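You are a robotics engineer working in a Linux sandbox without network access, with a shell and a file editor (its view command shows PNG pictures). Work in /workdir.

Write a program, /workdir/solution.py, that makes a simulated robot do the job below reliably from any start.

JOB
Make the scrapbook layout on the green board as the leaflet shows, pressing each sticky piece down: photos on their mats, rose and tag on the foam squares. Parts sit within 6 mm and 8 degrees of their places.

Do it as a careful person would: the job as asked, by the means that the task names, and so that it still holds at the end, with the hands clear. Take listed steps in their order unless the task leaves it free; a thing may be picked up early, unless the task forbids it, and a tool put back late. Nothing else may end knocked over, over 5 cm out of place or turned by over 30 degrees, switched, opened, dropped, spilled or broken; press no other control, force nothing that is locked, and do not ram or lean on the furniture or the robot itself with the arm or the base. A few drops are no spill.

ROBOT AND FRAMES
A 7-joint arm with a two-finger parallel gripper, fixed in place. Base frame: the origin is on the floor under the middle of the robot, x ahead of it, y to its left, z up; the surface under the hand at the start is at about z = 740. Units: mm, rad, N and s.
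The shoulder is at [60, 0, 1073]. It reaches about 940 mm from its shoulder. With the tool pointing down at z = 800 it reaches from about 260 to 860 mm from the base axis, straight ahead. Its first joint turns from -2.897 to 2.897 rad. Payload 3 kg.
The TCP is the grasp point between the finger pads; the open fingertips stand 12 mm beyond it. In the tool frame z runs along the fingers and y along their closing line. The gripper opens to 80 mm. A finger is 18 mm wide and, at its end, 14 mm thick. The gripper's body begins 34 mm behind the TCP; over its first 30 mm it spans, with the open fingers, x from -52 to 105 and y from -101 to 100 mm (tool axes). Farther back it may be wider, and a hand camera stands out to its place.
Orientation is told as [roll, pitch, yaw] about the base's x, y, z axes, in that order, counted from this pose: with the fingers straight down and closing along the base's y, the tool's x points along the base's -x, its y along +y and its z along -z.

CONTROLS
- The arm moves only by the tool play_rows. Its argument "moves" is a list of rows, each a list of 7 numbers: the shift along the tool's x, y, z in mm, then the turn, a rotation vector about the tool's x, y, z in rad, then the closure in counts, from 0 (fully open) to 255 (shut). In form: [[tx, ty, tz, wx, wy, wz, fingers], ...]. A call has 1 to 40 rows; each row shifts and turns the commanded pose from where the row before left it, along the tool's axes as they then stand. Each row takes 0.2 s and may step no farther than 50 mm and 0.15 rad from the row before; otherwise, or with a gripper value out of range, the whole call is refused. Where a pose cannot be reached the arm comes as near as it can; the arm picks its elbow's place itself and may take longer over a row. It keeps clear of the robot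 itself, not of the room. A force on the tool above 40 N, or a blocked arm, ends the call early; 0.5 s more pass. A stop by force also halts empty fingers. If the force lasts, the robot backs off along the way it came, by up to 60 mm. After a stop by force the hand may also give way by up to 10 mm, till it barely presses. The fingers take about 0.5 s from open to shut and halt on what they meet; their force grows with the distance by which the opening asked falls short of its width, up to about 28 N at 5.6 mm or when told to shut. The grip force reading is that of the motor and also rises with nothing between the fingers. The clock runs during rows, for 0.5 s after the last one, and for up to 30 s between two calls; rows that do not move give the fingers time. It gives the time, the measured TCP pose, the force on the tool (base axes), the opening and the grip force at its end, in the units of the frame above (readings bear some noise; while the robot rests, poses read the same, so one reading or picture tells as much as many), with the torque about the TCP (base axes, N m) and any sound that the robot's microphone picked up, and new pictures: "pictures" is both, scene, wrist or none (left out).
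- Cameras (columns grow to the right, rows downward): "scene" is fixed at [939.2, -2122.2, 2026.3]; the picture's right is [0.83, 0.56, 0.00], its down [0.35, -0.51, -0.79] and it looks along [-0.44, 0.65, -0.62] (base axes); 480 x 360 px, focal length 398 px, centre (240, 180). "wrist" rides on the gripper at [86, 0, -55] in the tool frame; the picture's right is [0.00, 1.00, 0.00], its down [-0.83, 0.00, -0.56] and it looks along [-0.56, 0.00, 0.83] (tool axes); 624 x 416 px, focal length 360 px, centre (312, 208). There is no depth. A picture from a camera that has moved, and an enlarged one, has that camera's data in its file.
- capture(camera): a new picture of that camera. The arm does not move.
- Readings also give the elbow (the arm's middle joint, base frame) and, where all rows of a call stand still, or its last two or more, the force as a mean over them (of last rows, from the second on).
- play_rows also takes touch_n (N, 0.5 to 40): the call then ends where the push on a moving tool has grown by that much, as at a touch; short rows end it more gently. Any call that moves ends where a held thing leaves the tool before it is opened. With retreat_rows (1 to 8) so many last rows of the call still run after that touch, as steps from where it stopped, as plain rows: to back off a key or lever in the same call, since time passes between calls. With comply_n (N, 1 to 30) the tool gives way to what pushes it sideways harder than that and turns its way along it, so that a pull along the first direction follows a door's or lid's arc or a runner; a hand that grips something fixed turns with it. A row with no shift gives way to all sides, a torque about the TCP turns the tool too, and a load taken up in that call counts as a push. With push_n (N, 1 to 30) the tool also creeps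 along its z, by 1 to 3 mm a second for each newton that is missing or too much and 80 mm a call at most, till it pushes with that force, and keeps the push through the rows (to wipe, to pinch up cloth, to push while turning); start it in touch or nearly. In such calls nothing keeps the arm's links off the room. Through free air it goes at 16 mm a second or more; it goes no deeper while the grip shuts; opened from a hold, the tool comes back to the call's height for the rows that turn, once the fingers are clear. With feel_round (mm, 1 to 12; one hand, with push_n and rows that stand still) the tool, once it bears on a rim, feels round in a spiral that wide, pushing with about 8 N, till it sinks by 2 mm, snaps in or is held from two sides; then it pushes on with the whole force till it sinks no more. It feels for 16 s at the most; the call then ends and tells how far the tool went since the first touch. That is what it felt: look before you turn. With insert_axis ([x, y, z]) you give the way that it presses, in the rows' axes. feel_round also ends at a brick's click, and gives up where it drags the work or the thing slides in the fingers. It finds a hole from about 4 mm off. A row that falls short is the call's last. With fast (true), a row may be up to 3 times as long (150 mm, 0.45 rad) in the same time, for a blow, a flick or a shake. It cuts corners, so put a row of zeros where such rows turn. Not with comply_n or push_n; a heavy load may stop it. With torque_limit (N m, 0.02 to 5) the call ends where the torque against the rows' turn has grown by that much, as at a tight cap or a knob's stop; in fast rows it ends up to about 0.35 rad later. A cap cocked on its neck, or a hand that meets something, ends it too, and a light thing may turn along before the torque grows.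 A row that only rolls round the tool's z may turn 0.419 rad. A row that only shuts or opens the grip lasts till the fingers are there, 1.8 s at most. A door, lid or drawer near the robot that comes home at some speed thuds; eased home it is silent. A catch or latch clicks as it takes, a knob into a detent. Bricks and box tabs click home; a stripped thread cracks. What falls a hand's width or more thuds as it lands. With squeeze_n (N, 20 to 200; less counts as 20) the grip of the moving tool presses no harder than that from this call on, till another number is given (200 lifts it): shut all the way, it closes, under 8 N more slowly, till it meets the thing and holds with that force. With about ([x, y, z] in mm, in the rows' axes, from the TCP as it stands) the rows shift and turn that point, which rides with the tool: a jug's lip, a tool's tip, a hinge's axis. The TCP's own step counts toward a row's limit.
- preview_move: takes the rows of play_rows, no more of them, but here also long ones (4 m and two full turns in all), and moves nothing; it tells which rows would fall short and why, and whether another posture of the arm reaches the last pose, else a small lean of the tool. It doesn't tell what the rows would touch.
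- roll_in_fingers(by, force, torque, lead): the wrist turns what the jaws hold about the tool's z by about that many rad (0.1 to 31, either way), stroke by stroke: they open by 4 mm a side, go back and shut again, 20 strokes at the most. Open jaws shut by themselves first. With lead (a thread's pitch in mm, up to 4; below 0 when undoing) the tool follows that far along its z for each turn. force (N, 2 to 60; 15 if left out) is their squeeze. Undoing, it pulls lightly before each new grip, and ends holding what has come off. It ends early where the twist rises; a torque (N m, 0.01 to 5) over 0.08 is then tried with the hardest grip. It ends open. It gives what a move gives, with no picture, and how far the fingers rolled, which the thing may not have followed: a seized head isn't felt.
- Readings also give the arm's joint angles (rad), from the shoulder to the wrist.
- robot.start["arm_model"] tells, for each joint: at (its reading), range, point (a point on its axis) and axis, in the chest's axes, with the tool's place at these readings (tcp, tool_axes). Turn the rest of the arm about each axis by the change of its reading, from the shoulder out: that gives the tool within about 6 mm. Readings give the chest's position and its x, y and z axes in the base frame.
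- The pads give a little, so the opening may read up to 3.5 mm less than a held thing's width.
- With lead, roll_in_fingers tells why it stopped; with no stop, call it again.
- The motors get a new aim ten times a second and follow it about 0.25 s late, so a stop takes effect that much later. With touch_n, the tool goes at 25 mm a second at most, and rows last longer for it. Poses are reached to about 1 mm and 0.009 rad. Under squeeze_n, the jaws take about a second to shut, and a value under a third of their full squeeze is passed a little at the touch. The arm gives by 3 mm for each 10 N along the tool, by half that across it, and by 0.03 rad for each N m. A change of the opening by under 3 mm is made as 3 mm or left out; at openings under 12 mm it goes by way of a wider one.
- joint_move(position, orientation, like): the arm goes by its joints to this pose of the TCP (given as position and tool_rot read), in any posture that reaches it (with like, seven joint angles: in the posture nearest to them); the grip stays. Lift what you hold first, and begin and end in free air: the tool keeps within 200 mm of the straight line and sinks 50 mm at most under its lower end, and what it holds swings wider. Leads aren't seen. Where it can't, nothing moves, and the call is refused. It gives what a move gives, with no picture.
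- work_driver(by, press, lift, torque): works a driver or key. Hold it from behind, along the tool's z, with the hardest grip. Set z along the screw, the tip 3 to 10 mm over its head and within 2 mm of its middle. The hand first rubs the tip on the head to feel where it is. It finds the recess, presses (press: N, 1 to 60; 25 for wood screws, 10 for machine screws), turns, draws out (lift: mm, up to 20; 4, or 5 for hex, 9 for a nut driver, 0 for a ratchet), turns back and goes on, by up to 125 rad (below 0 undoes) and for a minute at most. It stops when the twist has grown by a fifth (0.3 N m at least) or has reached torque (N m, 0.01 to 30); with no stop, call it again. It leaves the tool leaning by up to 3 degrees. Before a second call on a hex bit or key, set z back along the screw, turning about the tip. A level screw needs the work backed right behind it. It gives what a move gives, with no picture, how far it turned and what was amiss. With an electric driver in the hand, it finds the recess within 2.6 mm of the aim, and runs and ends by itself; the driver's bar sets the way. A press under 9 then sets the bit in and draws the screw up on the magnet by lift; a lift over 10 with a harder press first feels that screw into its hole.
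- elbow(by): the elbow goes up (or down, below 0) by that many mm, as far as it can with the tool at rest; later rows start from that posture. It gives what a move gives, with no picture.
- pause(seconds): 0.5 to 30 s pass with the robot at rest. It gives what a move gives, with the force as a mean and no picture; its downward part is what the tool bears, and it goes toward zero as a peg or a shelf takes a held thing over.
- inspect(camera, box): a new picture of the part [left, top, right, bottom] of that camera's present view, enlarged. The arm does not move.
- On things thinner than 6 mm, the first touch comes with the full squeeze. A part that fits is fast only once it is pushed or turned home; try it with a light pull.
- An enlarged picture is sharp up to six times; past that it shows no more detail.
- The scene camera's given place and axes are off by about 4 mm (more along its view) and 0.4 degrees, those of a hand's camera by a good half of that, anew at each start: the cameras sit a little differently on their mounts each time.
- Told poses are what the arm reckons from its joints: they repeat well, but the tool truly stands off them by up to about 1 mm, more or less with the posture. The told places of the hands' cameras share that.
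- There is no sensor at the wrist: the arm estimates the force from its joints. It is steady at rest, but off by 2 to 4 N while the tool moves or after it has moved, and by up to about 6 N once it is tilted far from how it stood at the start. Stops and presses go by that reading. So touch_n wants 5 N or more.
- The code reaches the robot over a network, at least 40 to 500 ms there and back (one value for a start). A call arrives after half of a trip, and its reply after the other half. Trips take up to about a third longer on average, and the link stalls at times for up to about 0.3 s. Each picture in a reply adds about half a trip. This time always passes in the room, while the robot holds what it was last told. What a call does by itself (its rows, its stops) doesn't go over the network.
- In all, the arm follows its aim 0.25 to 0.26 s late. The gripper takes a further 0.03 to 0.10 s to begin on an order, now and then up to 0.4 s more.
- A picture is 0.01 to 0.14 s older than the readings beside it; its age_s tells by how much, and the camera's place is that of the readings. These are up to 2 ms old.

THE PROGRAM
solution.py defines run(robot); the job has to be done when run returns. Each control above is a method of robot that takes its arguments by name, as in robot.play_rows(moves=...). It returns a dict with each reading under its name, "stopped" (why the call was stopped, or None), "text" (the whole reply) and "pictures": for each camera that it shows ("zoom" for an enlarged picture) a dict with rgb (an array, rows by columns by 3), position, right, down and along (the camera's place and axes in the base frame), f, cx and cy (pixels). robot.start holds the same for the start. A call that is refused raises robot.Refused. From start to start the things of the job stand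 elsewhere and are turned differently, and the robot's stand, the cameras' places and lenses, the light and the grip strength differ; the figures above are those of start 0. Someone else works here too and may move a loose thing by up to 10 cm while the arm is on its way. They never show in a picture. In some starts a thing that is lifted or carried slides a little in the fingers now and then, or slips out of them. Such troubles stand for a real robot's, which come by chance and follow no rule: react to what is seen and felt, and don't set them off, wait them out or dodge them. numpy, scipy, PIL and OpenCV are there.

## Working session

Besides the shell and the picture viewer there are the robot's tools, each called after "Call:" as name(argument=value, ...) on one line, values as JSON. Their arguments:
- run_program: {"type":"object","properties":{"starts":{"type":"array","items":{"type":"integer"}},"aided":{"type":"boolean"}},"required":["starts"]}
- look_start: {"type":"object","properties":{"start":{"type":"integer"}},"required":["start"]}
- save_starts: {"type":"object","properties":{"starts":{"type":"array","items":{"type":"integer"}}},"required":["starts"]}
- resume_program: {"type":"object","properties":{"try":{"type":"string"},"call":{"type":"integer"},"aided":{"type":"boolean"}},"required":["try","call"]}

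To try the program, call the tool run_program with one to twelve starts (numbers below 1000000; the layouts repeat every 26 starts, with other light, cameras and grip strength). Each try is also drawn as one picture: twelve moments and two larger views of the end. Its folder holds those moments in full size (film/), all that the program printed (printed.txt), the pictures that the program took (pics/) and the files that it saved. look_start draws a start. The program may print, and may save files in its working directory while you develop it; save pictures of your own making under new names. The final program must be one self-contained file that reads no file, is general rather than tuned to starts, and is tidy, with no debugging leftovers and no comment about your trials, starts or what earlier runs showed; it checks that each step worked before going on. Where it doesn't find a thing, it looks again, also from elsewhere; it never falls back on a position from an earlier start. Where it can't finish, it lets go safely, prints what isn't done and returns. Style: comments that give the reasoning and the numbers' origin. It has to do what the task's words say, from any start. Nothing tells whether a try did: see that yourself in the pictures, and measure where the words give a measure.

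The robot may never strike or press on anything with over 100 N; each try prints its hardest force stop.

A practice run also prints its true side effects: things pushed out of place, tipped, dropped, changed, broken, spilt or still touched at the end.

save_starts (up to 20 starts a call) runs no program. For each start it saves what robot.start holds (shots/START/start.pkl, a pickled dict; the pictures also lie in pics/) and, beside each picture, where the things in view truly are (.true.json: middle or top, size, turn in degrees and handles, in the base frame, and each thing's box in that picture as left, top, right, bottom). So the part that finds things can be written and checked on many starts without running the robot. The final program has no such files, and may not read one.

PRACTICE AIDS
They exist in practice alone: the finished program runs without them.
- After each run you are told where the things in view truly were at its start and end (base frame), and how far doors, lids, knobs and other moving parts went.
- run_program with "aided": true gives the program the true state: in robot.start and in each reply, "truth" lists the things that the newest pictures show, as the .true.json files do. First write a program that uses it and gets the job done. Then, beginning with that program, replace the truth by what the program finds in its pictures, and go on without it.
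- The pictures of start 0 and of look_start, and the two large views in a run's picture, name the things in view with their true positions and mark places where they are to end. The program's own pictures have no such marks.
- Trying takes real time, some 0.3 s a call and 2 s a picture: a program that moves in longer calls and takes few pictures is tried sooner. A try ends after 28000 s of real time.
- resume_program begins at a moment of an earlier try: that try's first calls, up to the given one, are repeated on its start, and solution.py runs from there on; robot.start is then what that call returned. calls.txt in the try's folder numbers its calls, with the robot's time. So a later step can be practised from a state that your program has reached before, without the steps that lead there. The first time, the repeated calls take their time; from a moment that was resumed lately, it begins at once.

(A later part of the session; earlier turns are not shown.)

```bash
cd /workdir && cat dev/p2_vision.py
```

```text
# ------------------------------------------------------------------------------------------------
# Geometry
# ------------------------------------------------------------------------------------------------

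FINGERS_DOWN = np.diag([-1.0, 1.0, -1.0])  # the tool's axes where roll, pitch and yaw read zero
TIP = 12.2  # the fingertips stand this far beyond the TCP


def pose_at(x=0.0, y=0.0, z=0.0, yaw=0.0):
    c, s = np.cos(yaw), np.sin(yaw)
    return np.array([[c, -s, 0, x], [s, c, 0, y], [0, 0, 1, z], [0, 0, 0, 1.0]])


def motions(twists):
    """Poses from rows of a shift and a rotation vector."""
    twists = np.atleast_2d(twists)
    poses = np.tile(np.eye(4), (len(twists), 1, 1))
    poses[:, :3, :3] = Rotation.from_rotvec(twists[:, 3:]).as_matrix()
    poses[:, :3, 3] = twists[:, :3]
    return poses


def lift(points, z=0.0):
    return np.c_[points, np.full(len(points), z)]


def carry(pose, points):
    return np.asarray(points) @ pose[:3, :3].T + pose[:3, 3]


def yaw_of(pose):
    return np.arctan2(pose[1, 0], pose[0, 0])


def tilt_of(pose):
    return np.arccos(min(1.0, abs(pose[2, 2])))


def wrap(angle, period=2 * np.pi):
    return (angle + period / 2) % period - period / 2


def apart(a, b):
    return norm(a[:2, 3] - b[:2, 3])


def raised(pose, by):
    return pose_at(z=by) @ pose


def hand_at(x, y, z, heading, pitch=0.0):
    """A tool pose, fingers down. The camera looks along `heading` and the jaws close across it;
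    `pitch` swings the fingers back, towards the camera's side."""
    pose = pose_at(x, y, z, heading) @ motions([0, 0, 0, 0, pitch, 0])[0]
    pose[:3, :3] = pose[:3, :3] @ FINGERS_DOWN
    return pose


def tool_pose(reply):
    pose = pose_at(*reply['position'])
    pose[:3, :3] = Rotation.from_euler('xyz', reply['tool_rot']).as_matrix() @ FINGERS_DOWN
    return pose


# ------------------------------------------------------------------------------------------------
# Seeing: a sketch is laid over the pictures and moved till it agrees with them
# ------------------------------------------------------------------------------------------------

UNSEEN = 0.35  # what a hidden sample scores: as much as it would by chance
BLACK_TO_WHITE = shade([COLOURS['black'], COLOURS['paper']])[:, 0]
RANDOM = np.random.default_rng(0)


def balanced(rgb, tint):
    """Log colours without the camera's cast. Burnt-out pixels have lost their hue; only paper and
    the like get so bright, so they are given its hue."""
    colours = shade(rgb) - np.float32(tint)
    burnt = np.clip((rgb[..., 1:2] - 225) / 20, 0, 1)
    colours[..., 1:] += burnt * (shade(COLOURS['white'])[1:] - colours[..., 1:])
    return colours


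class View:
    """A wrist picture in log colours, with the fingers blanked out (NaN)."""

    def __init__(self, reply, tint=0.0, mount_error=(0, 0, 0)):
        picture = reply['pictures']['wrist']
        self.tool = tool_pose(reply)
        self.eye = np.array(picture['position']) + self.tool[:3, :3] @ mount_error
        axes = np.array([picture[k] for k in ('right', 'down', 'along')])
        f = picture['f']
        lens = np.array([[f, 0, picture['cx'] - 0.5], [0, f, picture['cy'] - 0.5], [0, 0, 1]])
        self.camera = lens @ np.c_[axes, -axes @ self.eye]
        smooth = cv2.GaussianBlur(np.asarray(picture['rgb'], np.float32), (0, 0), 0.6)
        self.colours = balanced(smooth, tint)
        # Blank foam has the paper's colour and shows only by its walls. A second copy without the
        # thin dark lines keeps a printed square from passing for it.
        closed = cv2.morphologyEx(smooth, cv2.MORPH_CLOSE, np.ones((5, 5), np.uint8))
        self.unlined = balanced(closed, tint)
        # A finger and its link, as the camera sees them: across, outward of the pad, and along.
        finger = np.array([(x, y + reply['finger_gap'] / 2, z) for x in (-10, 10)
                           for y, z in ((-0.5, 13), (15, 13), (-0.5, -16), (24, -10), (44, -40))])
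        bare = self.without([carry(self.tool, finger * (1, side, 1)) for side in (1, -1)])
        self.colours, self.unlined = bare.colours, bare.unlined

    def pixels(self, points):
        p = points @ self.camera[:, :3].T + self.camera[:, 3]
        return (p[..., :2] / np.maximum(p[..., 2:], 1.0)).astype(np.float32)

    def without(self, bodies):
        """A copy with all hidden that lies behind these convex bodies, each given by its corners."""
        mask = np.zeros(self.colours.shape[:2], np.uint8)
        for corners in bodies:
            hull = cv2.convexHull(np.clip(self.pixels(corners), -3e4, 3e4))
            cv2.fillConvexPoly(mask, hull.astype(np.int32), 1)
        view = copy.copy(self)
        view.colours, view.unlined = (np.where(mask[..., None], np.float32(np.nan), image)
                                      for image in (self.colours, self.unlined))
        return view

    def sample(self, points, unlined=False):
        """The colours at an (n, m, 3) array of points."""
        return cv2.remap(self.unlined if unlined else self.colours, self.pixels(points), None,
                         cv2.INTER_LINEAR, borderValue=(np.nan,) * 3)


def likeness(seen, wanted):
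    """How well colours agree, 0 to 1. The hand's shadow darkens a thing by up to 0.7 in log
    brightness, and strong hues fade in it, so both get room."""
    miss = seen - wanted
    bright = np.clip(seen[..., 0], *BLACK_TO_WHITE) - wanted[..., 0]
    dim = np.maximum(np.abs(bright + 0.2) - 0.45, 0) / 0.2
    room = 0.08 + 0.2 * np.hypot(wanted[..., 1], wanted[..., 2])
    return np.exp(-0.5 * (dim ** 2 + (miss[..., 1] ** 2 + miss[..., 2] ** 2) / room ** 2))


def contrast(step, sketch):
    """Whether a step in colour could be this thing's rim against some other thing, 0 to 1."""
    power = (step ** 2).sum(-1)
    return power / (power + sketch.faintest ** 2)


def evidence(sketch, poses, views):
    """For each pose, how well each colour spot and each edge sample agrees; NaN where hidden."""
    spots, edges = [], []
    turn, shift = poses[:, :3, :3].transpose(0, 2, 1), poses[:, None, :3, 3]
    for view in views:
        def colours(points, z=0.0):
            return view.sample(lift(points, z) @ turn + shift, sketch.is_blank)

        spots.append(likeness(view.sample(lift(sketch.spots) @ turn + shift),
                              sketch.palette[sketch.spot_layers]))
        inner, outer = (sketch.rim + d * sketch.rim_normals for d in (-PROBE, PROBE))
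        edges.append(contrast(colours(inner) - colours(outer), sketch))
        # A wall that faces the camera shows a second edge at its foot.
        sight = carry(inv(poses[0]), view.eye) - lift(sketch.rim)
        wall = sketch.thick * (sight[:, :2] * sketch.rim_normals).sum(1) / sight[:, 2] > 0.8
        if wall.any():
            edges.append(contrast(colours(inner[wall], -sketch.thick)
                                  - colours(outer[wall], -sketch.thick), sketch))
        if len(sketch.steps):
            step = colours(sketch.pairs[0]) - colours(sketch.pairs[1])
            agree = 2 * (step * sketch.steps).sum(-1) / (step ** 2 + sketch.steps ** 2).sum(-1)
            edges.append(np.maximum(agree, 0))
    return np.hstack(spots), np.hstack(edges)


class Match:
    """A pose of a sketch, with the quality (0 to 1) and the share of what can be seen of it."""

    def __init__(self, sketch, pose, views):
        spots, edges = evidence(sketch, pose[None], views)
        self.pose = pose
        self.seen = np.isfinite(edges).mean() * len(views)
        self.colour, self.edge = (np.nansum(e) / (np.isfinite(e).sum() + 1) for e in (spots, edges))
        self.quality = np.sqrt(self.colour ** sketch.colour_weight * self.edge)


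def fit(sketch, pose, views, shift, turn, rise=0.0, tilt=0.0, rounds=12):
    """The best match near a pose, which may be off by about these amounts. A cloud of poses is
    drawn, and drawn again round its best eighth; that copes with clutter and hidden parts."""
    spread = np.array([shift, shift, rise, tilt, tilt, turn])
    mean, cloud, count = np.zeros(6), np.eye(6), 240 if tilt else 120
    for _ in range(rounds):
        tries = RANDOM.multivariate_normal(mean, cloud, count) * (spread > 0)
        tries[0] = mean
        spots, edges = evidence(sketch, pose @ motions(tries * spread), views)
        colour, edge = (np.nan_to_num(e, nan=UNSEEN).mean(1) for e in (spots, edges))
        score = edge + 0.5 * colour - 0.002 * (tries ** 2).sum(1)
        best = tries[np.argsort(-score)[:count // 8]]
        cloud = 0.3 * cloud + 0.7 * (best - mean).T @ (best - mean) / len(best)
        mean = best.mean(0)
    return Match(sketch, pose @ motions(mean * spread)[0], views)


def refit(sketch, pose, views):
    """A fit that is not misled by a shift along the thing, which leaves two sides matching: more
    fits start 9 mm to each side, and are followed as long as they are clearly better."""
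    best = fit(sketch, pose, views, 3, 0.07)
    while True:
        rivals = [fit(sketch, best.pose @ pose_at(*aside), views, 3, 0.07, rounds=10)
                  for aside in ((9, 0), (-9, 0), (0, 9), (0, -9))]
        better = [m for m in rivals if m.quality > best.quality + 0.04 and m.seen > 0.8 * best.seen]
        if not better:
            return best
        best = max(better, key=lambda m: m.quality)


def halve(image):
    return (image[::2, ::2] + image[1::2, ::2] + image[::2, 1::2] + image[1::2, 1::2]) / 4


def plan_view(views, frame, reach, cell, unlined=False):
    """The pictures merged on the plane of a pose, `reach` (x, y) to either side of its origin."""
    xs, ys = (np.arange(-2 * (r // cell), 2 * (r // cell)) * cell / 2 for r in reach)
    points = np.dstack([*np.meshgrid(xs, ys), np.zeros((len(ys), len(xs)))])
    layers = np.array([view.sample(carry(frame, points), unlined) for view in views])
    count = np.isfinite(layers).sum(0)
    merged = np.where(count, np.nansum(layers, 0) / np.maximum(count, 1), np.nan)
    return halve(merged.astype(np.float32)), halve(carry(frame, points))


def search(sketch, views, frame, reach, keep=5):
    """Rough poses of a sketch anywhere on the plane of `frame`, at any turn, the best first."""
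    cell = max(2.0, sketch.size.max() / 50)
    pad = int(norm(sketch.size) / 2 / cell) + 2
    plan, points = plan_view(views, frame, np.add(reach, pad * cell), cell, sketch.is_blank)
    maps = [sketch.colour_weight * likeness(plan, colour) for colour in sketch.palette]
    ways = np.array([(1, 0), (1, 1), (0, 1), (-1, 1)])
    maps += [contrast(np.roll(plan, way[::-1], (0, 1)) - np.roll(plan, -way[::-1], (0, 1)), sketch)
             for way in ways]
    maps = np.nan_to_num(maps, nan=UNSEEN)
    rows, columns = np.array(plan.shape[:2]) - 2 * pad
    yaws = np.arange(0, 2 * np.pi / sketch.turns - 1e-6, np.pi / 24)
    scores = np.zeros((len(yaws), rows, columns), np.float32)
    for score, yaw in zip(scores, yaws):
        turn = pose_at(yaw=yaw)[:2, :2].T
        normals = sketch.rim_normals @ turn
        way = np.round(np.arctan2(normals[:, 1], normals[:, 0]) / (np.pi / 4)).astype(int) % 4
        for samples, layers in ((sketch.spots, sketch.spot_layers),
                                (sketch.rim, len(sketch.palette) + way)):
            for (x, y), layer in zip(np.round(samples @ turn / cell).astype(int) + pad, layers):
                score += maps[layer, y:y + rows, x:x + columns] / len(samples)
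    found = []
    for _ in range(keep):
        k, y, x = np.unravel_index(scores.argmax(), scores.shape)
        found.append(pose_at(*points[y + pad, x + pad], yaw_of(frame) + yaws[k]))
        alike = np.abs(wrap(yaws - yaws[k], 2 * np.pi / sketch.turns)) < 0.5
        scores[alike, max(0, y - 6):y + 7, max(0, x - 6):x + 7] = 0
    return found
```

```bash
cd /workdir && cat dev/p3_arm.py
```

```text
# ------------------------------------------------------------------------------------------------
# Moving
# ------------------------------------------------------------------------------------------------

class Trouble(Exception):
    """A step has not gone as it should."""


class Impasse(Trouble):
    """A trouble that trying again right away would not cure."""


class Arm:
    """Straight moves, each reckoned from the measured pose so that no error builds up."""

    def __init__(self, robot):
        self.robot, self.reply, self.closure = robot, robot.start, 0
        start = robot.start
        self.shoulder = np.add(start['chest position'], start['arm_model']['point'][0])
        # The last joint reads the hand's bearing from the shoulder less its heading.
        self.twist_range = -np.array(start['arm_model']['range'][6][::-1])

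    @property
    def pose(self):
        return tool_pose(self.reply)

    @property
    def gap(self):
        return self.reply['finger_gap']

    def bearing(self, pose):
        x, y = pose[:2, 3] - self.shoulder[:2]
        return np.arctan2(y, x)

    def heading(self, pose):
        """The hand's heading, counted the way round that the last joint can go."""
        middle = self.bearing(pose) + self.twist_range.mean()
        return middle + wrap(np.arctan2(-pose[0, 1], pose[1, 1]) - middle)

    def reaches(self, pose):
        """By the arm model the wrist lies 207 behind the TCP and 88 to the side, and the two long
        links span 719; 9 mm and 0.15 rad are kept in hand."""
        flange = pose[:3, 3] - 207 * pose[:3, 2] - self.shoulder
        behind = flange @ pose[:3, 2]
        twist = self.heading(pose) - self.bearing(pose)
        return (np.hypot(behind, norm(flange - behind * pose[:3, 2]) - 88) < 710
                and self.twist_range[0] + 0.15 < twist < self.twist_range[1] - 0.15)

    def play(self, rows, **options):
        """Play rows of any number; tells whether all were played."""
        for i in range(0, len(rows), 40):
            moves = [[*map(float, row), self.closure] for row in rows[i:i + 40]]
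            self.reply = self.robot.play_rows(moves=moves, **options)
            if self.reply['stopped']:
                return False
        return True

    def attempt(self, goal, step=45.0, rest=1, **options):
        """Go to a pose by `step` mm a row and rest for some rows; tells whether it got there."""
        last = start = self.pose
        spin = self.heading(goal) - self.heading(start)
        tip = Rotation.from_matrix((inv(start) @ pose_at(yaw=-spin) @ goal)[:3, :3]).as_rotvec()
        shift = goal[:3, 3] - start[:3, 3]
        count = int(max(norm(shift) / step, (abs(spin) + norm(tip)) / 0.14)) + 1
        rows = []
        for part in np.arange(1, count + 1) / count:
            here = pose_at(yaw=part * spin) @ start @ motions([0, 0, 0, *part * tip])[0]
            here[:3, 3] = start[:3, 3] + part * shift
            row = inv(last) @ here
            rows.append([*row[:3, 3], *Rotation.from_matrix(row[:3, :3]).as_rotvec()])
            last = here
        return self.play(rows + [[0] * 6] * rest, **options)

    def move(self, goal, **options):
        if not self.attempt(goal, **options):
            raise Trouble(self.reply['stopped'])

    def ease(self, goal, within):
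        """Get the height right: the arm lands up to 1 mm off, and sticks and slips over so short a
        way. Gives False if 1.5 mm of downward corrections have not brought it down."""
        asked = 0.0
        for _ in range(10):
            error = self.pose[2, 3] - goal[2, 3]
            if abs(error) < within:
                break
            if error > 0 and asked > 1.5:
                return False
            asked += min(error, 1.0)
            self.move(raised(goal, max(0.0, error - 1.0)))
        return True

    def aim_jaws(self, gap):
        """The jaws go to this opening during the next rows."""
        self.closure = int(np.clip(round(255 * (1 - gap / 80)), 0, 255))

    def set_jaws(self, gap):
        """20 N is the gentlest squeeze there is; it holds every piece and buckles none."""
        self.aim_jaws(gap)
        self.play([[0] * 6] * 2, squeeze_n=20)

    def feel(self, goal):
        """Go slowly down to a pose till the fingers touch. Gives the pose of that touch and lifts
        off again, or gives None."""
        if self.attempt(goal, step=1.5, rest=0, touch_n=6):
            return None
        self.play([[0] * 6])
        touch = self.pose
        self.move(raised(touch, 4), step=4)
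        return touch
```

```bash
cd /workdir && sed -n 1,400p dev/p4_job.py
```

```text
# ------------------------------------------------------------------------------------------------
# What lies where, and how the fingers get at it
# ------------------------------------------------------------------------------------------------

LEAST_BITE = 1.3  # the rounded fingertips ride over a piece if they reach less far down its edge


class Piece:
    def __init__(self, name, sketch, place, support):
        self.name, self.sketch, self.place, self.support = name, sketch, np.array(place), support
        self.pose = None  # where it was last seen, or last held
        self.home = None  # where it waited on its rails
        self.astray = False  # whether it may have fallen or been pushed since
        self.stuck = None  # its pose on the page, once pressed down
        self.brushed = False  # whether it may have been loosened or shoved since
        self.failed = []  # grips that came to nothing
        self.deeper = 0.0  # what they have taught about the height for a tight grip
        self.pushed_at = None  # its pose on the page before the last push

    def body(self):
        """Its corners, a little grown, for blanking it out of a picture."""
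        rim = self.sketch.rim + self.sketch.rim_normals
        return carry(self.pose, np.vstack([lift(rim), lift(rim, -self.sketch.thick)]))


def top_of(sketch, pose, points):
    """The height of a thing's top over these points (zero beside it), and its colour there."""
    own = (points[:, :2] - pose[:2, 3]) @ inv(pose[:2, :2]).T
    layer = sketch.layer_at(own)
    return np.where(layer >= 0, pose[2, 3] + own @ pose[2, :2], 0), sketch.palette[layer]


def tip_prints(narrow, wide):
    """Points in the tool's frame that the fingertips (18 x 14, plus 1.5 for error) sweep between
    two openings. The tips are rounded, so half a millimetre is taken off towards the outside."""
    ys = np.linspace(narrow / 2, wide / 2 + 15.5, 10)
    return np.array([(x, side * y, TIP - 0.04 * max(0, y - wide / 2 - 2))
                     for x in np.linspace(-10.5, 10.5, 8) for y in ys for side in (1, -1)])


class Scene:
    def __init__(self):
        self.page = self.board = None
        self.rails = []
        by_name = {}
        for name, sketch, place, on in LAYOUT:
            by_name[name] = Piece(name, sketch, place, by_name.get(on))
        self.pieces = list(by_name.values())

    def set_page(self, pose):
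        self.page = pose
        for piece in self.pieces:
            if piece.stuck is not None:
                piece.pose = pose @ piece.stuck

    def add_rails(self, piece):
        """A waiting piece lies on two rails, 4 wide, that run across its long side. They are 0.62
        of its length apart and 0.6 of its width long; 1 mm is added all round for error."""
        size, piece.home = piece.sketch.size, piece.pose
        rail = Sketch(RAILS_HIGH, [('kraft', box(6, 0.6 * size.min() + 2))])
        frame = piece.pose @ pose_at(z=-piece.sketch.thick, yaw=size.argmax() * np.pi / 2)
        self.rails += [(rail, frame @ pose_at(side * size.max())) for side in (-0.31, 0.31)]

    def others(self, piece):
        return [other for other in self.pieces if other is not piece and other.pose is not None]

    def cover(self, piece):
        """The piece that has been stuck on top of this one, or None."""
        return next((p for p in self.pieces if p.support is piece and p.stuck is not None), None)

    def things(self, without):
        return [(BOARD, self.board), (PAGE, self.page), *self.rails,
                *[(other.sketch, other.pose) for other in self.others(without)]]

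    def height(self, points, without, beneath=np.inf):
        """The top of whatever lies at these points, one piece aside, and what is wholly above the
        height `beneath`: a thin piece can slide in under one that waits on its rails."""
        tops = [top_of(sketch, pose, points)[0] for sketch, pose in self.things(without)
                if pose[2, 3] - sketch.thick < beneath]
        return np.max(tops, 0).clip(self.board[2, 3] - BOARD.thick)

    def explains(self, piece, match, views):
        """Whether the colours at a match are more like what is known to be there than like the
        piece. That tells nothing of blank foam, which has the paper's own colour."""
        if piece.sketch.is_blank:
            return False
        points = carry(match.pose, lift(piece.sketch.spots))
        tops, colours = map(np.array, zip(*[top_of(*thing, points) for thing in self.things(piece)]))
        known = colours[tops.argmax(0), np.arange(len(points))]
        alike = np.hstack([likeness(view.sample(points[None]), known) for view in views])
        return np.nansum(alike) / (np.isfinite(alike).sum() + 1) > match.colour + 0.12

    def summit(self, without):
        """The highest point of anything on the board."""
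        return max([self.board[2, 3] + RAILS_HIGH] + [
            carry(p.pose, lift(p.sketch.outline))[:, 2].max() for p in self.others(without)])

    def rests(self, piece, pose):
        """The poses in which a piece could rest at this spot: on the lowest plane that clears all
        under it. Near a tipping point it may have gone either way, so its weight is shifted about.
        Those nearest in height to the given pose come first."""
        sketch = piece.sketch
        flat = pose_at(*pose[:2, 3], 0, yaw_of(pose))
        under = np.vstack([sketch.rim - 1.5 * sketch.rim_normals, sketch.grid])
        floors = {tuple(-self.height(carry(flat, lift(under)), piece, beneath))
                  for beneath in (np.inf, self.board[2, 3] + RAILS_HIGH - 1)}
        planes = {tuple(linprog([x, y, 1], -lift(under, 1), floor, bounds=(None, None)).x.round(3))
                  for x, y in ((0, 0), (5, 0), (-5, 0), (0, 5), (0, -5)) for floor in floors}
        poses = [flat @ motions([0, 0, z + sketch.thick, np.arctan(b), -np.arctan(a), 0])[0]
                 for a, b, z in planes]
        return sorted(poses, key=lambda rest: abs(rest[2, 3] - pose[2, 3]))

    def goal(self, piece):
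        """Its place; on a mat or a foam square, halfway to where that one really sits."""
        below, place, top = piece.support, piece.place, piece.sketch.thick
        if below and below.stuck is not None:
            place = (place + below.stuck[:2, 3]) / 2
        return self.page @ pose_at(*place, top + (below.sketch.thick if below else 0))

    def upset(self, piece):
        """A grip or a press that went wrong may have shoved the pieces round about. A foam square
        can't be checked through what lies on it, so it counts as not laid."""
        for other in self.others(piece):
            if other.stuck is not None and apart(other.pose, piece.pose) < 70:
                other.brushed = True
                if other is piece.support and other.sketch is FOAM:
                    other.stuck = None

    def miss(self, piece):
        """How far a piece is from its place, in mm and degrees."""
        error = inv(self.goal(piece)) @ piece.pose
        return norm(error[:3, 3]), abs(np.degrees(wrap(yaw_of(error), 2 * np.pi / piece.sketch.turns)))

    def overhang(self, tool):
        """How far the gripper's body would stand out of the room that is sure to be free: the
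        leaflet leans away just behind the board, and other things stand beyond its ends."""
        corners = [(x, y, -34) for x in (-52, 105) for y in (-101, 101)]
        u, v, _ = carry(inv(self.board) @ tool, corners).T
        return max(0, v.max() - 195, np.abs(u).max() - 480)

    def plan_release(self, piece, held, width, arm, heading):
        """The cost and the tool pose for letting go over the place, or None. Fingers that rub the
        page would drag it along, so they stay 1.2 mm clear and the piece falls the last bit."""
        options = []
        for k in range(piece.sketch.turns):
            tool = self.goal(piece) @ pose_at(yaw=2 * np.pi * k / piece.sketch.turns) @ inv(held)
            tips = carry(tool, tip_prints(width, width + 6))
            fall = max(0.8, (self.height(tips, piece) + 1.2 - tips[:, 2]).max())
            if arm.reaches(tool):
                cost = 0.3 * fall + 0.2 * abs(arm.heading(tool) - heading) + self.overhang(tool)
                options.append((cost, raised(tool, fall)))
        return min(options, key=lambda option: option[0], default=None)

    def grasps(self, piece, arm, plane, quarter, slide):
        """The grips by one pair of edges, `slide` mm from the middle, the hand square to `plane`."""
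        rim = carry(piece.pose, lift(piece.sketch.rim))
        # Fingertips 2 mm below a thin piece hold it well; on foam they stay above its rails.
        depth = min(piece.sketch.thick + 2, 4.5)
        frame = plane @ pose_at(yaw=(quarter + 1) * np.pi / 2) @ pose_at(slide)
        own = carry(inv(frame), rim)
        if min(-own[:, 0].min(), own[:, 0].max()) < 8:
            return
        band = own[np.abs(own[:, 0]) <= 9]
        low, high = band[:, 1].min(), band[:, 1].max()
        edge = min(band[np.abs(band[:, 1] - side) < 1.5, 2].mean() for side in (low, high))
        width = high - low
        # Where the outline goes on widening beside the pads, they squeeze the piece out sideways.
        taper = np.ptp(own[np.abs(own[:, 0]) <= 14, 1]) - width
        # At the rim of the arm's reach the hand leans in, about the jaws' closing line.
        leaning = (frame @ hand_at(0, (low + high) / 2, edge - depth, 0, pitch) @ pose_at(z=-TIP)
                   for pitch in (0, -0.1, 0.1, -0.2, 0.2, -0.3, 0.3))
        tool = next((pose for pose in leaning if arm.reaches(pose)), None)
        if tool is None or width > 77:
            return
        release = self.plan_release(piece, inv(tool) @ piece.pose, width, arm, arm.heading(tool))
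        if release is None:
            return
        for room in {min(wanted, (80 - width) / 2) for wanted in (6, 3.5)}:
            # The prints reach 2 mm in under the edges: what lies there would be gripped too.
            tips = carry(tool, tip_prints(width - 4, width + 2 * room))
            spare = (tips[:, 2] - self.height(tips, piece)).min()
            back = max(0, 0.3 - spare)
            near = [other for other in self.others(piece)
                    if (tips[:, 2] + back - top_of(other.sketch, other.pose, tips)[0]).min() < 1.2]
            cost = (release[0] - 2 * min(depth - back, 3) + 10 * (depth - back < LEAST_BITE)
                    + 0.08 * abs(slide) + 0.05 * width - 0.3 * room + 1.5 * len(near)
                    + 1.5 * max(0, taper - 1) + 3 * tilt_of(tool) + 0.2 * self.overhang(tool)
                    + 0.4 * abs(wrap(yaw_of(frame) - yaw_of(self.board) - 0.75 * np.pi))
                    + piece.failed.count((quarter, slide)))
            yield SimpleNamespace(cost=cost, key=(quarter, slide), tool=raised(tool, back), near=near,
                                  bite=depth - back, width=width, opening=width + 2 * room,
                                  tight=spare < 1.0)

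    def plan_grasp(self, piece, arm):
        """The best grip: deep, central, with room for the fingers, within reach, and good for laying
        the piece down as well. The hand stands upright, or square to a piece that lies aslant."""
        planes = [pose_at(*piece.pose[:3, 3], yaw_of(piece.pose))]
        planes += [piece.pose] if 0.01 < tilt_of(piece.pose) < 0.35 else []
        slides = [0] + [side * by for by in (4, 9, 14, 21, 28, 33) for side in (-1, 1)]
        options = [grasp for way in itertools.product(planes, range(4), slides)
                   for grasp in self.grasps(piece, arm, *way)]
        if not options:
            raise Impasse('no grip within reach')
        return min(options, key=lambda grasp: grasp.cost)

    def plan_push(self, piece, arm, frame, distance):
        """The tool's start and shift for sliding a piece along the x of `frame` with the shut
        fingertips (28 wide), or None if they or the piece would meet anything."""
        sketch, shift = piece.sketch, distance * frame[:3, 0]
        under = carry(piece.pose, lift(sketch.rim - sketch.rim_normals, -sketch.thick))
        own = carry(inv(frame), under)
        band = own[np.abs(own[:, 1]) < 14]
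        rear, _, foot = band[band[:, 0].argmin()]
        track = np.stack(np.meshgrid(np.arange(-24, distance, 2), np.arange(-15, 16, 2)), -1)
        track = carry(frame, lift(track.reshape(-1, 2) + (rear, 0)))
        tips = max(foot, self.height(track, piece).max()) + 0.5
        way = np.vstack([under + part * shift for part in np.linspace(0.2, 1, 9)])
        starts = [frame @ hand_at(rear - 14, 0, tips + TIP, turn) for turn in (0, np.pi)]
        start = min(starts, key=lambda pose: (not arm.reaches(pose), self.overhang(pose)))
        free = (self.height(way, piece, way[:, 2].max() + sketch.thick + 1) < way[:, 2] + 0.7).all()
        return (start, shift) if free and tips < foot + sketch.thick - 1 and arm.reaches(start) else None

    def push_clear(self, piece, arm):
        """A piece that lies hard by others leaves no room for a finger. Gives the shortest push
        that makes room, else the longest that there is, else None."""
        after, pushed, longest = copy.copy(self), copy.copy(piece), None
        after.pieces = self.others(piece)
        yaws = [yaw_of(axes) + k * np.pi / 2 for axes in (piece.pose, self.board) for k in range(4)]
        for distance, yaw, aside in itertools.product((12, 25, 40, 60), yaws, (0, -12, 12)):
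            frame = pose_at(*piece.pose[:2, 3], 0, yaw) @ pose_at(0, aside)
            push = self.plan_push(piece, arm, frame, distance)
            if push:
                pushed.pose = self.rests(piece, pose_at(*push[1]) @ piece.pose)[0]
                if top_of(BOARD, self.board, pushed.pose[None, :3, 3])[0][0] > 0:
                    longest = push
                    if after.plan_grasp(pushed, arm).bite >= LEAST_BITE:
                        return push
        return longest

    def push_home(self, piece, arm):
        """A grip on a piece that lies on its mat or foam can stick the two together, so it is slid
        home instead. The flat fingertips also square a straight edge, by about a degree per mm."""
        goal = self.goal(piece)
        off, askew = self.miss(piece)
        lies_on_it = piece.support and abs(piece.pose[2, 3] - goal[2, 3]) < 0.7 and off < 30
        if not lies_on_it or askew > (4.5 if piece.sketch is ROSE else 25):
            return None
        frames = [pose_at(*piece.pose[:2, 3], 0, yaw_of(goal) + k * np.pi / 2) for k in range(4)]
        way, frame = max((((inv(f) @ goal)[0, 3], f) for f in frames), key=lambda option: option[0])
        return self.plan_push(piece, arm, frame, max(way, askew if askew > 3 else 0))


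# ------------------------------------------------------------------------------------------------
# The job
# ------------------------------------------------------------------------------------------------

CLOSE, WIDE, HIGH = 72, 125, 290  # heights of the TCP over the page for looking
TRIES = 16  # rounds of looking and handling that one piece may take


class Job:
    def __init__(self, robot):
        self.robot, self.arm, self.scene = robot, Arm(robot), Scene()
        self.tint, self.mount_error = np.zeros(3), np.zeros(3)
        self.page_z = 747.5  # the table at about 740, the board and the page; soon measured
        self.in_hand = None
        self.faults = {}  # by piece: why it is not done

    # --- Looking ---------------------------------------------------------------------------------

    def picture(self):
        """Pictures lag by up to 0.14 s, so they are taken after the arm has come to rest."""
        return self.view_of(self.robot.capture(camera='wrist'))

    def view_of(self, reply):
        return View({**self.arm.reply, **reply}, self.tint, self.mount_error)

    def look(self, point, heading, height):
        """A picture of a point of the board. The camera looks 34 degrees forward from 86 mm behind
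        the fingers; from high up the hand is pitched, to look down more steeply."""
        pitch, back = (0.3, 70) if height >= HIGH else (0.0, 0.5 * (height - CLOSE))
        tool = hand_at(*point[:2], self.page_z + height, heading, pitch)
        tool[:2, 3] -= back * np.array([np.cos(heading), np.sin(heading)])
        for _ in range(30):
            if not self.arm.reaches(tool):
                tool[:2, 3] += 0.01 * (self.arm.shoulder[:2] - tool[:2, 3])
        self.rise(min(height, CLOSE) - 30)
        self.arm.move(tool)
        return self.picture()

    def rise(self, height):
        """Straight up, if the hand is lower than this over the page."""
        lack = self.page_z + height - self.arm.pose[2, 3]
        if lack > 0:
            self.arm.move(raised(self.arm.pose, lack), step=20, rest=0)

    def look_twice(self, pose, height):
        """Two pictures at right angles, which tell height and tilt too. The turning hand stays
        80 mm in from the board's far edge, away from the leaflet."""
        board = self.scene.board
        u, v, _ = (inv(board) @ pose)[:3, 3]
        headings = sorted((yaw_of(board) + np.pi / 2, yaw_of(board) + np.pi),
                          key=lambda h: abs(wrap(h - self.arm.heading(self.arm.pose))))
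        return [self.look(carry(board, (u, min(v, 80), 0)), h, height) for h in headings]

    def survey(self):
        """The whole board in three pictures from above."""
        board = self.scene.board
        side = 1 if (inv(board) @ self.arm.pose)[0, 3] < 0 else -1
        return [self.look(carry(board, (side * u, 0, 0)), yaw_of(board) + np.pi / 2, HIGH)
                for u in (-240, 0, 240)]

    def green_middle(self, view):
        """The middle of the board's green in a picture, or None. That green sets the colour balance."""
        plan, points = plan_view([view], pose_at(*view.eye[:2], self.page_z), (600, 600), 6)
        green = (plan[..., 1] < -0.27) & (plan[..., 2] < -0.1) & (plan[..., 2] > -0.55)
        if green.sum() < 200:
            return None
        self.tint = self.tint + np.median(plan[green], 0) - shade(COLOURS['board'])
        return np.median(points[green], 0)

    def find_page(self):
        """Look from high up where green shows, then all round the robot, till the page is seen."""
        arm = self.arm
        turns = arm.bearing(arm.pose) + np.array([0, 0.6, -0.6, 1.2, -1.2])
        round_about = [arm.shoulder + 520 * np.array([np.cos(a), np.sin(a), 0]) for a in turns]
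        self.rise(HIGH)
        for spot in round_about:
            for follow_green in (True, False):
                green = self.green_middle(self.picture())
                point = green if follow_green and green is not None else spot
                view = self.look(point, arm.bearing(pose_at(*point)), HIGH + 30)
                rough = search(PAGE, [view], pose_at(*point[:2], self.page_z), (420, 420), keep=3)
                match = max((fit(PAGE, pose, [view], 6, 0.05, rise=5, rounds=18) for pose in rough),
                            key=lambda m: m.quality)
                if match.quality > 0.52 and match.seen > 0.5:
                    self.scene.set_page(match.pose)
                    return
        raise Trouble('the page is nowhere to be seen')

    def track_page(self, view):
        """Follow the page, which lies loose and creeps a little; tells whether it was seen."""
        bare = [view.without([piece.body() for piece in self.scene.others(None)])]
        for shift in (1.5, 7):
            match = fit(PAGE, self.scene.page, bare, shift, shift / 250)
            if match.edge > 0.55:
                self.scene.set_page(match.pose)
                return True
        return False

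    def refind_page(self):
        """The page is not where it was: find it anew, and look closely to be exact."""
        scene = self.scene
        self.find_page()
        scene.set_page(raised(scene.page, self.page_z - scene.page[2, 3]))
        self.track_page(self.look(scene.page[:3, 3], yaw_of(scene.page) + np.pi / 2, WIDE))

    def calibrate(self):
        """Touch the bare page for its height. Then see it from two sides: what the two pictures
        disagree by, with each other and with the touch, is the error of the camera's mount."""
        arm, scene = self.arm, self.scene
        scene.board = scene.page
        over = hand_at(*scene.page[:3, 3], yaw_of(scene.page) + np.pi / 2)
        arm.aim_jaws(0)
        arm.move(raised(over, TIP + 30))
        touch = arm.feel(raised(over, TIP - 30))
        if touch is None:
            raise Trouble('the page was not felt')
        self.page_z = touch[2, 3] - TIP
        self.rise(40)
        arm.aim_jaws(80)
        views = self.look_twice(scene.page, WIDE)
        page = raised(scene.page, self.page_z - scene.page[2, 3])
        found = [max((fit(PAGE, page, [view], 5, 0.015, rise=4, rounds=24) for _ in range(3)),
                     key=lambda m: m.quality) for view in views]
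        if min(match.edge for match in found) < 0.5:
            raise Trouble('the page is not clear from close by')
        # seen + tool axes @ error = (x, y, page_z), for both pictures
        terms = np.vstack([np.c_[-view.tool[:3, :3], np.eye(3, 2)] for view in views])
        seen = np.concatenate([match.pose[:3, 3] - (0, 0, self.page_z) for match in found])
        *error, x, y = np.linalg.lstsq(terms, seen, rcond=None)[0]
        self.mount_error = self.mount_error + error
        yaws = [yaw_of(match.pose) for match in found]
        scene.set_page(pose_at(x, y, self.page_z, yaws[0] + wrap(yaws[1] - yaws[0]) / 2))
        scene.board = raised(scene.page, -PAGE.thick)  # the page lies in the middle of the board

    def take_stock(self):
        """Find the waiting pieces. The best matches choose first, and no two share a spot."""
        scene, views = self.scene, self.survey()
        matches = []
        for sketch in {id(piece.sketch): piece.sketch for piece in scene.pieces}.values():
            level = raised(scene.board, RAILS_HIGH + sketch.thick)
            for pose in search(sketch, views, level, BOARD.size / 2, keep=8):
                matches.append((sketch, fit(sketch, pose, views, 2, 0.08, rounds=8)))
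        for sketch, match in sorted(matches, key=lambda m: -m[1].quality):
            piece = next((p for p in scene.pieces if p.sketch is sketch and p.pose is None), None)
            middle = match.pose[None, :3, 3]
            free = scene.height(middle, None)[0] < self.page_z - 1
```

```bash
cd /workdir && sed -n 401,800p dev/p4_job.py
```

```text
            if piece and free and match.quality > 0.42:
                piece.pose = match.pose
                scene.add_rails(piece)
        # The foam squares are alike; each goes to the place on its own side.
        left, right = (piece for piece in scene.pieces if piece.sketch is FOAM)
        if left.pose is not None and (inv(scene.page) @ left.pose)[0, 3] > 0:
            left.pose, right.pose = right.pose, left.pose

    def believes(self, piece, match, views):
        """Whether a match seen from close by is this piece, and no look-alike."""
        if match.seen < 0.5 or match.edge < 0.47 or match.colour < 0.35 or match.quality < 0.5:
            return False
        if self.scene.explains(piece, match, views):
            return False
        for other in self.scene.pieces:
            if other.sketch is piece.sketch:
                if other is not piece and other.pose is not None and apart(other.pose, match.pose) < 12:
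                    return False
            elif other.sketch.thick == piece.sketch.thick == LETTER_P.thick:
                if fit(other.sketch, match.pose, views, 1.5, 0.02, rounds=6).quality > match.quality:
                    return False
        return True

    def settle(self, piece, pose, views, free=False):
        """The best match near a pose among the ways the piece could rest there. With `free` it may
        also lie otherwise, on something unknown, if the pictures clearly say so."""
        for shift in (3.0, 1.2):
            best = max((fit(piece.sketch, rest, views, shift, shift / 30, rounds=8)
                        for rest in self.scene.rests(piece, pose)), key=lambda m: m.quality)
            pose = best.pose
        if free:
            other = fit(piece.sketch, pose, views, 2, 0.05, rise=2.5, tilt=0.12, rounds=20)
            lowest = carry(other.pose, lift(piece.sketch.outline, -piece.sketch.thick))[:, 2].min()
            if other.quality > best.quality + 0.05 and lowest > self.scene.board[2, 3] - 1:
                return other
        return best

    def sightings(self, piece, views, middle, reach):
        """The three likeliest spots for a piece in these pictures, lying low or on rails."""
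        rough = [pose for z in (0, RAILS_HIGH - PAGE.thick) for pose in
                 search(piece.sketch, views, raised(middle, z + piece.sketch.thick), reach, 10)]
        spots = []
        for match in sorted((self.settle(piece, p, views) for p in rough), key=lambda m: -m.quality):
            if (match.quality > 0.35 and all(apart(match.pose, pose) > 10 for pose in spots)
                    and not self.scene.explains(piece, match, views)):
                spots.append(match.pose)
        return spots[:3]

    def guesses(self, piece):
        """Where it last was, then round there, then all over the board and the table round it."""
        board = self.scene.board
        if piece.pose is not None:
            yield piece.pose
            middle = pose_at(*piece.pose[:2, 3], self.page_z, yaw_of(board))
            yield from self.sightings(piece, self.look_twice(middle, WIDE), middle, (110, 110))
        for _ in range(2):
            yield from self.sightings(piece, self.survey(), board, BOARD.size / 2 + 80)

    def hunt(self, piece):
        """Find a piece that may lie anyhow; each guess is checked from close by."""
        for guess in self.guesses(piece):
            close = self.look_twice(guess, CLOSE)
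            self.track_page(close[-1])
            rough = refit(piece.sketch, self.settle(piece, guess, close).pose, close)
            match = self.settle(piece, rough.pose, close, free=True)
            if self.believes(piece, match, close):
                piece.pose, piece.astray = match.pose, False
                return close[-1]
        raise Impasse('not found')

    def locate(self, piece):
        """Look at the piece from close by, each time before it is touched; gives the picture."""
        if piece.pose is not None and not piece.astray:
            laid = self.scene.miss(piece)[0] < 20
            tool = self.arm.pose if laid else self.scene.plan_grasp(piece, self.arm).tool
            view = self.look(piece.pose[:3, 3], self.arm.heading(tool), CLOSE)
            match = refit(piece.sketch, piece.pose, [view])
            if self.believes(piece, match, [view]) and apart(match.pose, piece.pose) < 6:
                piece.pose = match.pose
                return view
        return self.hunt(piece)

    # --- Handling --------------------------------------------------------------------------------

    def holds(self):
        """Empty jaws shut; on foam, which squashes most, they stop at about 0.7 of its width."""
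        return self.arm.gap > 0.5 * self.in_hand.width

    def carry_to(self, piece, tool, **options):
        """Move the held piece, and keep track of it so that it can be found if it slips out."""
        arrived = self.arm.attempt(tool, **options)
        piece.pose = self.arm.pose @ self.in_hand.held
        if not (arrived and self.holds()):
            raise Trouble(self.arm.reply['stopped'] or 'it slipped out')

    def carrying_height(self, piece, tool):
        """The pose lifted to where piece and fingers pass 8 mm over everything. That is low, so a
        piece that slips out does not fall far."""
        underside = carry(tool @ self.in_hand.held, lift(piece.sketch.outline, -piece.sketch.thick))
        tips = carry(tool, tip_prints(0, self.in_hand.width))
        return raised(tool, self.scene.summit(piece) + 8 - np.r_[underside, tips][:, 2].min())

    def push(self, piece, start, shift):
        """Slide a piece with the shut fingertips, which start 4 mm short of it."""
        arm = self.arm
        self.rise(CLOSE - TIP)
        arm.set_jaws(0)
        arm.move(raised(start, 25))
        arm.move(raised(start, 0.7), step=4, touch_n=8)
        if not arm.ease(start, 0.25):
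            raise Trouble('the fingers did not get down behind it')
        piece.pose, piece.astray = pose_at(*shift) @ piece.pose, True
        arm.move(pose_at(*shift * (1 + 4 / norm(shift))) @ start, step=3, touch_n=8)
        self.let_go()

    def pick(self, piece, grasp):
        """Take a piece by its edges and lift it. One that lies flat offers only 2 mm of edge: the
        fingertips ride over it if they are a little high, and take what is under it as well if
        they touch that. So after a failure the next grip is made higher or deeper."""
        arm, scene = self.arm, self.scene
        piece.failed.append(grasp.key)
        tool = raised(grasp.tool, -piece.deeper * grasp.tight)
        if abs(arm.heading(tool) - arm.heading(arm.pose)) > 0.3:
            arm.move(raised(tool, CLOSE - TIP), rest=0)
        arm.aim_jaws(grasp.opening)
        above = max(scene.summit(None) + 6 - (tool[2, 3] - TIP), 8) + 50 * tilt_of(tool)
        arm.move(tool @ pose_at(z=-above), step=25)
        arm.move(raised(tool, 0.7 * grasp.tight), step=4, touch_n=8)
        for other in grasp.near:
            other.brushed = other.stuck is not None

        def failure(deeper, what):
            piece.deeper = np.clip(piece.deeper + deeper * grasp.tight, -0.6, 0.8)
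            scene.upset(piece)
            return Trouble(what)

        if not arm.ease(tool, 0.15 if grasp.tight else 0.5):
            raise failure(-0.3, 'the fingers did not get down beside it')
        arm.set_jaws(0)
        tool = arm.pose
        self.in_hand = SimpleNamespace(piece=piece, held=inv(tool) @ piece.pose, width=grasp.width)
        if arm.gap > grasp.width + 2:
            raise failure(-0.4, 'the fingers closed on something wider')
        try:
            self.carry_to(piece, self.carrying_height(piece, tool), step=8)
        except Trouble:
            raise failure(0.25, 'the fingers did not keep hold of it') from None
        if grasp.near and self.came_along(piece, grasp.near, tool):
            self.carry_to(piece, raised(tool, 1), step=5)
            raise failure(-0.3, 'the piece under it came along')
        piece.failed.remove(grasp.key)

    def came_along(self, piece, others, gripped_at):
        """Whether one of these others was lifted too. 20 mm up, the camera sees in underneath."""
        self.carry_to(piece, raised(gripped_at, 20), step=8)
        views = [self.picture().without([piece.body()])]
        moved = self.arm.pose @ inv(gripped_at)
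        for other in others:
            stayed, lifted = (fit(other.sketch, pose, views, 1.5, 0.03, rounds=8)
                              for pose in (other.pose, moved @ other.pose))
            if lifted.quality > max(0.45, stayed.quality):
                return True
        return False

    def check_grip(self, piece, view):
        """See how the piece really sits in the fingers: it turns as they close, and may slide.
        Foam is squashed out of shape there, so it is judged only once it lies."""
        match = refit(piece.sketch, piece.pose, [view])
        if match.edge > 0.45 and piece.sketch is not FOAM:
            piece.pose = match.pose
            self.in_hand.held = inv(view.tool) @ match.pose

    def release_pose(self, piece):
        arm, grip = self.arm, self.in_hand
        plan = self.scene.plan_release(piece, grip.held, grip.width, arm, arm.heading(arm.pose))
        if plan is None:
            raise Trouble('its place is out of reach with this grip')
        return plan[1]

    def place(self, piece):
        """Carry the piece over its place. One picture shows both it and the page's print, so the
        camera's remaining error cancels."""
        self.carry_to(piece, self.carrying_height(piece, self.release_pose(piece)), step=25)
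        view = self.picture()
        self.check_grip(piece, view)
        if not self.track_page(view):
            piece.astray = True
            self.let_go()
            self.refind_page()
            return
        tool = self.release_pose(piece)
        self.carry_to(piece, raised(tool, 6), step=8)
        self.carry_to(piece, tool, step=3)
        self.arm.set_jaws(self.in_hand.width + 6)
        piece.pose, self.in_hand = self.scene.rests(piece, piece.pose)[0], None

    def press(self, piece):
        """Press the middle with shut fingertips. The arm gives 2.5 N/mm, so aiming 5 mm under the
        top makes about 12 N. The force and the height under load show that the piece is there."""
        arm = self.arm
        top = hand_at(*piece.pose[:3, 3], arm.heading(arm.pose))
        # As it gives, the arm also swings outward by 0.15 of that way, which would shove the page.
        slant = carry(pose_at(yaw=arm.bearing(top)), (0.15, 0, 1))

        def over(height):
            return pose_at(*height * slant) @ raised(top, TIP)

        arm.set_jaws(0)
        arm.move(over(6), step=25)
        idle = arm.reply['contact_force'][2]
        arm.move(over(-5), step=2.5, rest=4)
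        force, high = arm.reply['contact_force'][2] - idle, arm.pose[2, 3] - over(0)[2, 3]
        arm.move(over(12), step=5, rest=0)
        # The force reading is off by up to 5 N; the height is true to 0.6 mm.
        if force < 4 or not -1.5 < high < 0.85:
            self.scene.upset(piece)
            raise Trouble(f'the press read {force:.0f} N at {high:+.1f} mm from its top')
        piece.stuck, piece.brushed = inv(self.scene.page) @ piece.pose, False
        if piece.support:
            piece.support.brushed = False

    def let_go(self):
        """Set down what the fingers still hold, right where they are, and lift the hand clear."""
        arm, grip = self.arm, self.in_hand
        if grip:
            # Jaws that have just lost a piece are still closing. They must not be lowered: they
            # would press it onto whatever it fell on.
            arm.play([[0] * 6] * 3)
        if grip and self.holds():
            piece = grip.piece
            piece.pose = arm.pose @ grip.held
            points = np.r_[carry(piece.pose, lift(piece.sketch.rim, -piece.sketch.thick)),
                           carry(arm.pose, tip_prints(0, grip.width + 6))]
            fall = (points[:, 2] - self.scene.height(points, piece)).min() - 1.5
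            if fall > 0:
                arm.attempt(raised(arm.pose, -fall), step=4, touch_n=6)
            arm.set_jaws(max(arm.gap, grip.width) + 6)
        self.in_hand = None
        lack = self.page_z + CLOSE - arm.pose[2, 3]
        if lack > 0:
            arm.attempt(raised(arm.pose, lack), step=10)
        arm.set_jaws(80)

    def lay_support(self, piece):
        """See to the mat or foam square first. If the piece is in the way, it goes back to its rails."""
        scene = self.scene
        if piece.home is not None and scene.miss(piece)[0] < 90:
            self.locate(piece)
            self.pick(piece, scene.plan_grasp(piece, self.arm))
            over_rails = self.carrying_height(piece, piece.home @ inv(self.in_hand.held))
            self.carry_to(piece, over_rails, step=25)
            self.let_go()
            piece.astray = True
        self.lay(piece.support)
        if piece.support.stuck is None:
            raise Impasse(f'the {piece.support.name} is not down')

    def advance(self, piece, slack):
        """Look at a piece and do what it needs next: press it, push it, or carry it to its place."""
        scene = self.scene
        if piece.support and piece.support.stuck is None:
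            self.lay_support(piece)
        view = self.locate(piece)
        if scene.miss(piece)[0] < 20 and not self.track_page(view):
            piece.astray = True
            self.refind_page()
            self.locate(piece)
        # Well within the 6 mm and 8 degrees asked, as the pictures may be 1.5 mm and 2 degrees off.
        off, askew = scene.miss(piece)
        if max(off / 3.3, askew / 4.5) < slack:
            self.press(piece)
            return
        grasp = scene.plan_grasp(piece, self.arm)
        # If the last push did not budge it, it sticks already and only dragged the page along.
        on_page, push = inv(scene.page) @ piece.pose, None
        if piece.pushed_at is None or apart(piece.pushed_at, on_page) > 1.5:
            push = scene.push_home(piece, self.arm)
            if not push and grasp.bite < LEAST_BITE:
                push = scene.push_clear(piece, self.arm)
        if push:
            piece.pushed_at = on_page
            self.push(piece, *push)
        elif grasp.bite > 0:
            self.pick(piece, grasp)
            self.place(piece)
        else:
            raise Impasse('no room for the fingers')

    def lay(self, piece):
        """Work on a piece till it is pressed down; less strictly once it has proved awkward."""
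        fault, piece.stuck, piece.brushed = 'it would not stay on its place', None, False
        for done in range(TRIES):
            try:
                self.advance(piece, 1 if done < 4 else 1.35)
            except Trouble as trouble:
                fault, piece.astray = str(trouble), True
                self.let_go()
                if isinstance(trouble, Impasse):
                    break
            if piece.stuck is not None:
                self.faults.pop(piece.name, None)
                return
        self.faults[piece.name] = fault

    def mend(self):
        """Check and press again what the fingers may have loosened, through what is stuck on it."""
        for piece in self.scene.pieces:
            if piece.brushed:
                piece.brushed = False
                self.lay(self.scene.cover(piece) or piece)

    def restore_page(self):
        """Pressing and gripping make the loose page creep. It is slid back by the shut fingertips on
        one end or the other of its bare stripes, which squares it too. They slip, so they go a third
        farther than it has to."""
        arm, scene = self.arm, self.scene
        home, ends = raised(scene.board, PAGE.thick), np.array([(-110, 90, TIP), (110, 90, TIP)])
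        for _ in range(5):
            if not self.track_page(self.look(scene.page[:3, 3], yaw_of(home) + np.pi / 2, WIDE)):
                self.refind_page()
            end, shift = max(zip(carry(scene.page, ends), carry(home, ends) - carry(scene.page, ends)),
                             key=lambda pair: norm(pair[1]))
            start = hand_at(*end, yaw_of(home) + np.pi / 2)
            if norm(shift) < 3.5 or not arm.reaches(start):
                return
            arm.set_jaws(0)
            arm.move(raised(start, 12), step=25)
            arm.move(raised(start, -2), step=3)
            arm.move(pose_at(*1.33 * shift[:2]) @ raised(start, -2), step=1.5, rest=2)
            arm.move(raised(arm.pose, 20), step=5)
            arm.set_jaws(80)
            scene.set_page(pose_at(*shift[:2] / 2) @ scene.page)

    def amiss(self):
        """A look over the whole page; gives the pressed pieces that are not seen on their places.
        The foam squares are hidden by then, and the mats show only as borders."""
        scene = self.scene
        self.arm.aim_jaws(80)
        views = self.look_twice(scene.page @ pose_at(35, -25), WIDE + 25)
        self.track_page(views[-1])
        pressed, wrong = [piece for piece in scene.pieces if piece.stuck is not None], []
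        for piece in pressed:
            if piece.sketch is not FOAM:
                above = [p.body() for p in pressed if p.pose[2, 3] > piece.pose[2, 3] + 1.5]
                match = refit(piece.sketch, piece.pose, [view.without(above) for view in views])
                piece.pose = match.pose
                off, askew = scene.miss(piece)
                if match.edge < 0.4 or off > 5.5 or askew > 7.5:
                    wrong.append(piece)
        return wrong

    def work(self):
        for last_try in (False, False, True):
            try:
                self.find_page()
                self.calibrate()
                break
            except Trouble:
                if last_try:
                    raise
        self.take_stock()
        # What could not be laid in its turn gets a second chance, on a board that is emptier.
        for piece in 2 * self.scene.pieces:
            if piece.stuck is None:
                self.lay(piece)
                self.mend()
        self.restore_page()
        wrong = self.amiss()
        if wrong:
            for piece in wrong:
                piece.brushed = True
            self.mend()
            for piece in self.amiss():
                self.faults[piece.name] = 'not seen on its place in the last look'


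def run(robot):
    job = Job(robot)
    try:
        job.work()
    except Exception as error:  # whatever it was, the hand still has to let go and report
        print(f'Stopped early: {error!r}')
    job.let_go()
    undone = [f'{piece.name} ({job.faults.get(piece.name, "not laid")})' for piece in job.scene.pieces
              if piece.stuck is None or piece.name in job.faults]
    print('Not done: ' + ', '.join(undone) if undone else 'All pieces are pressed down on their places.')
```

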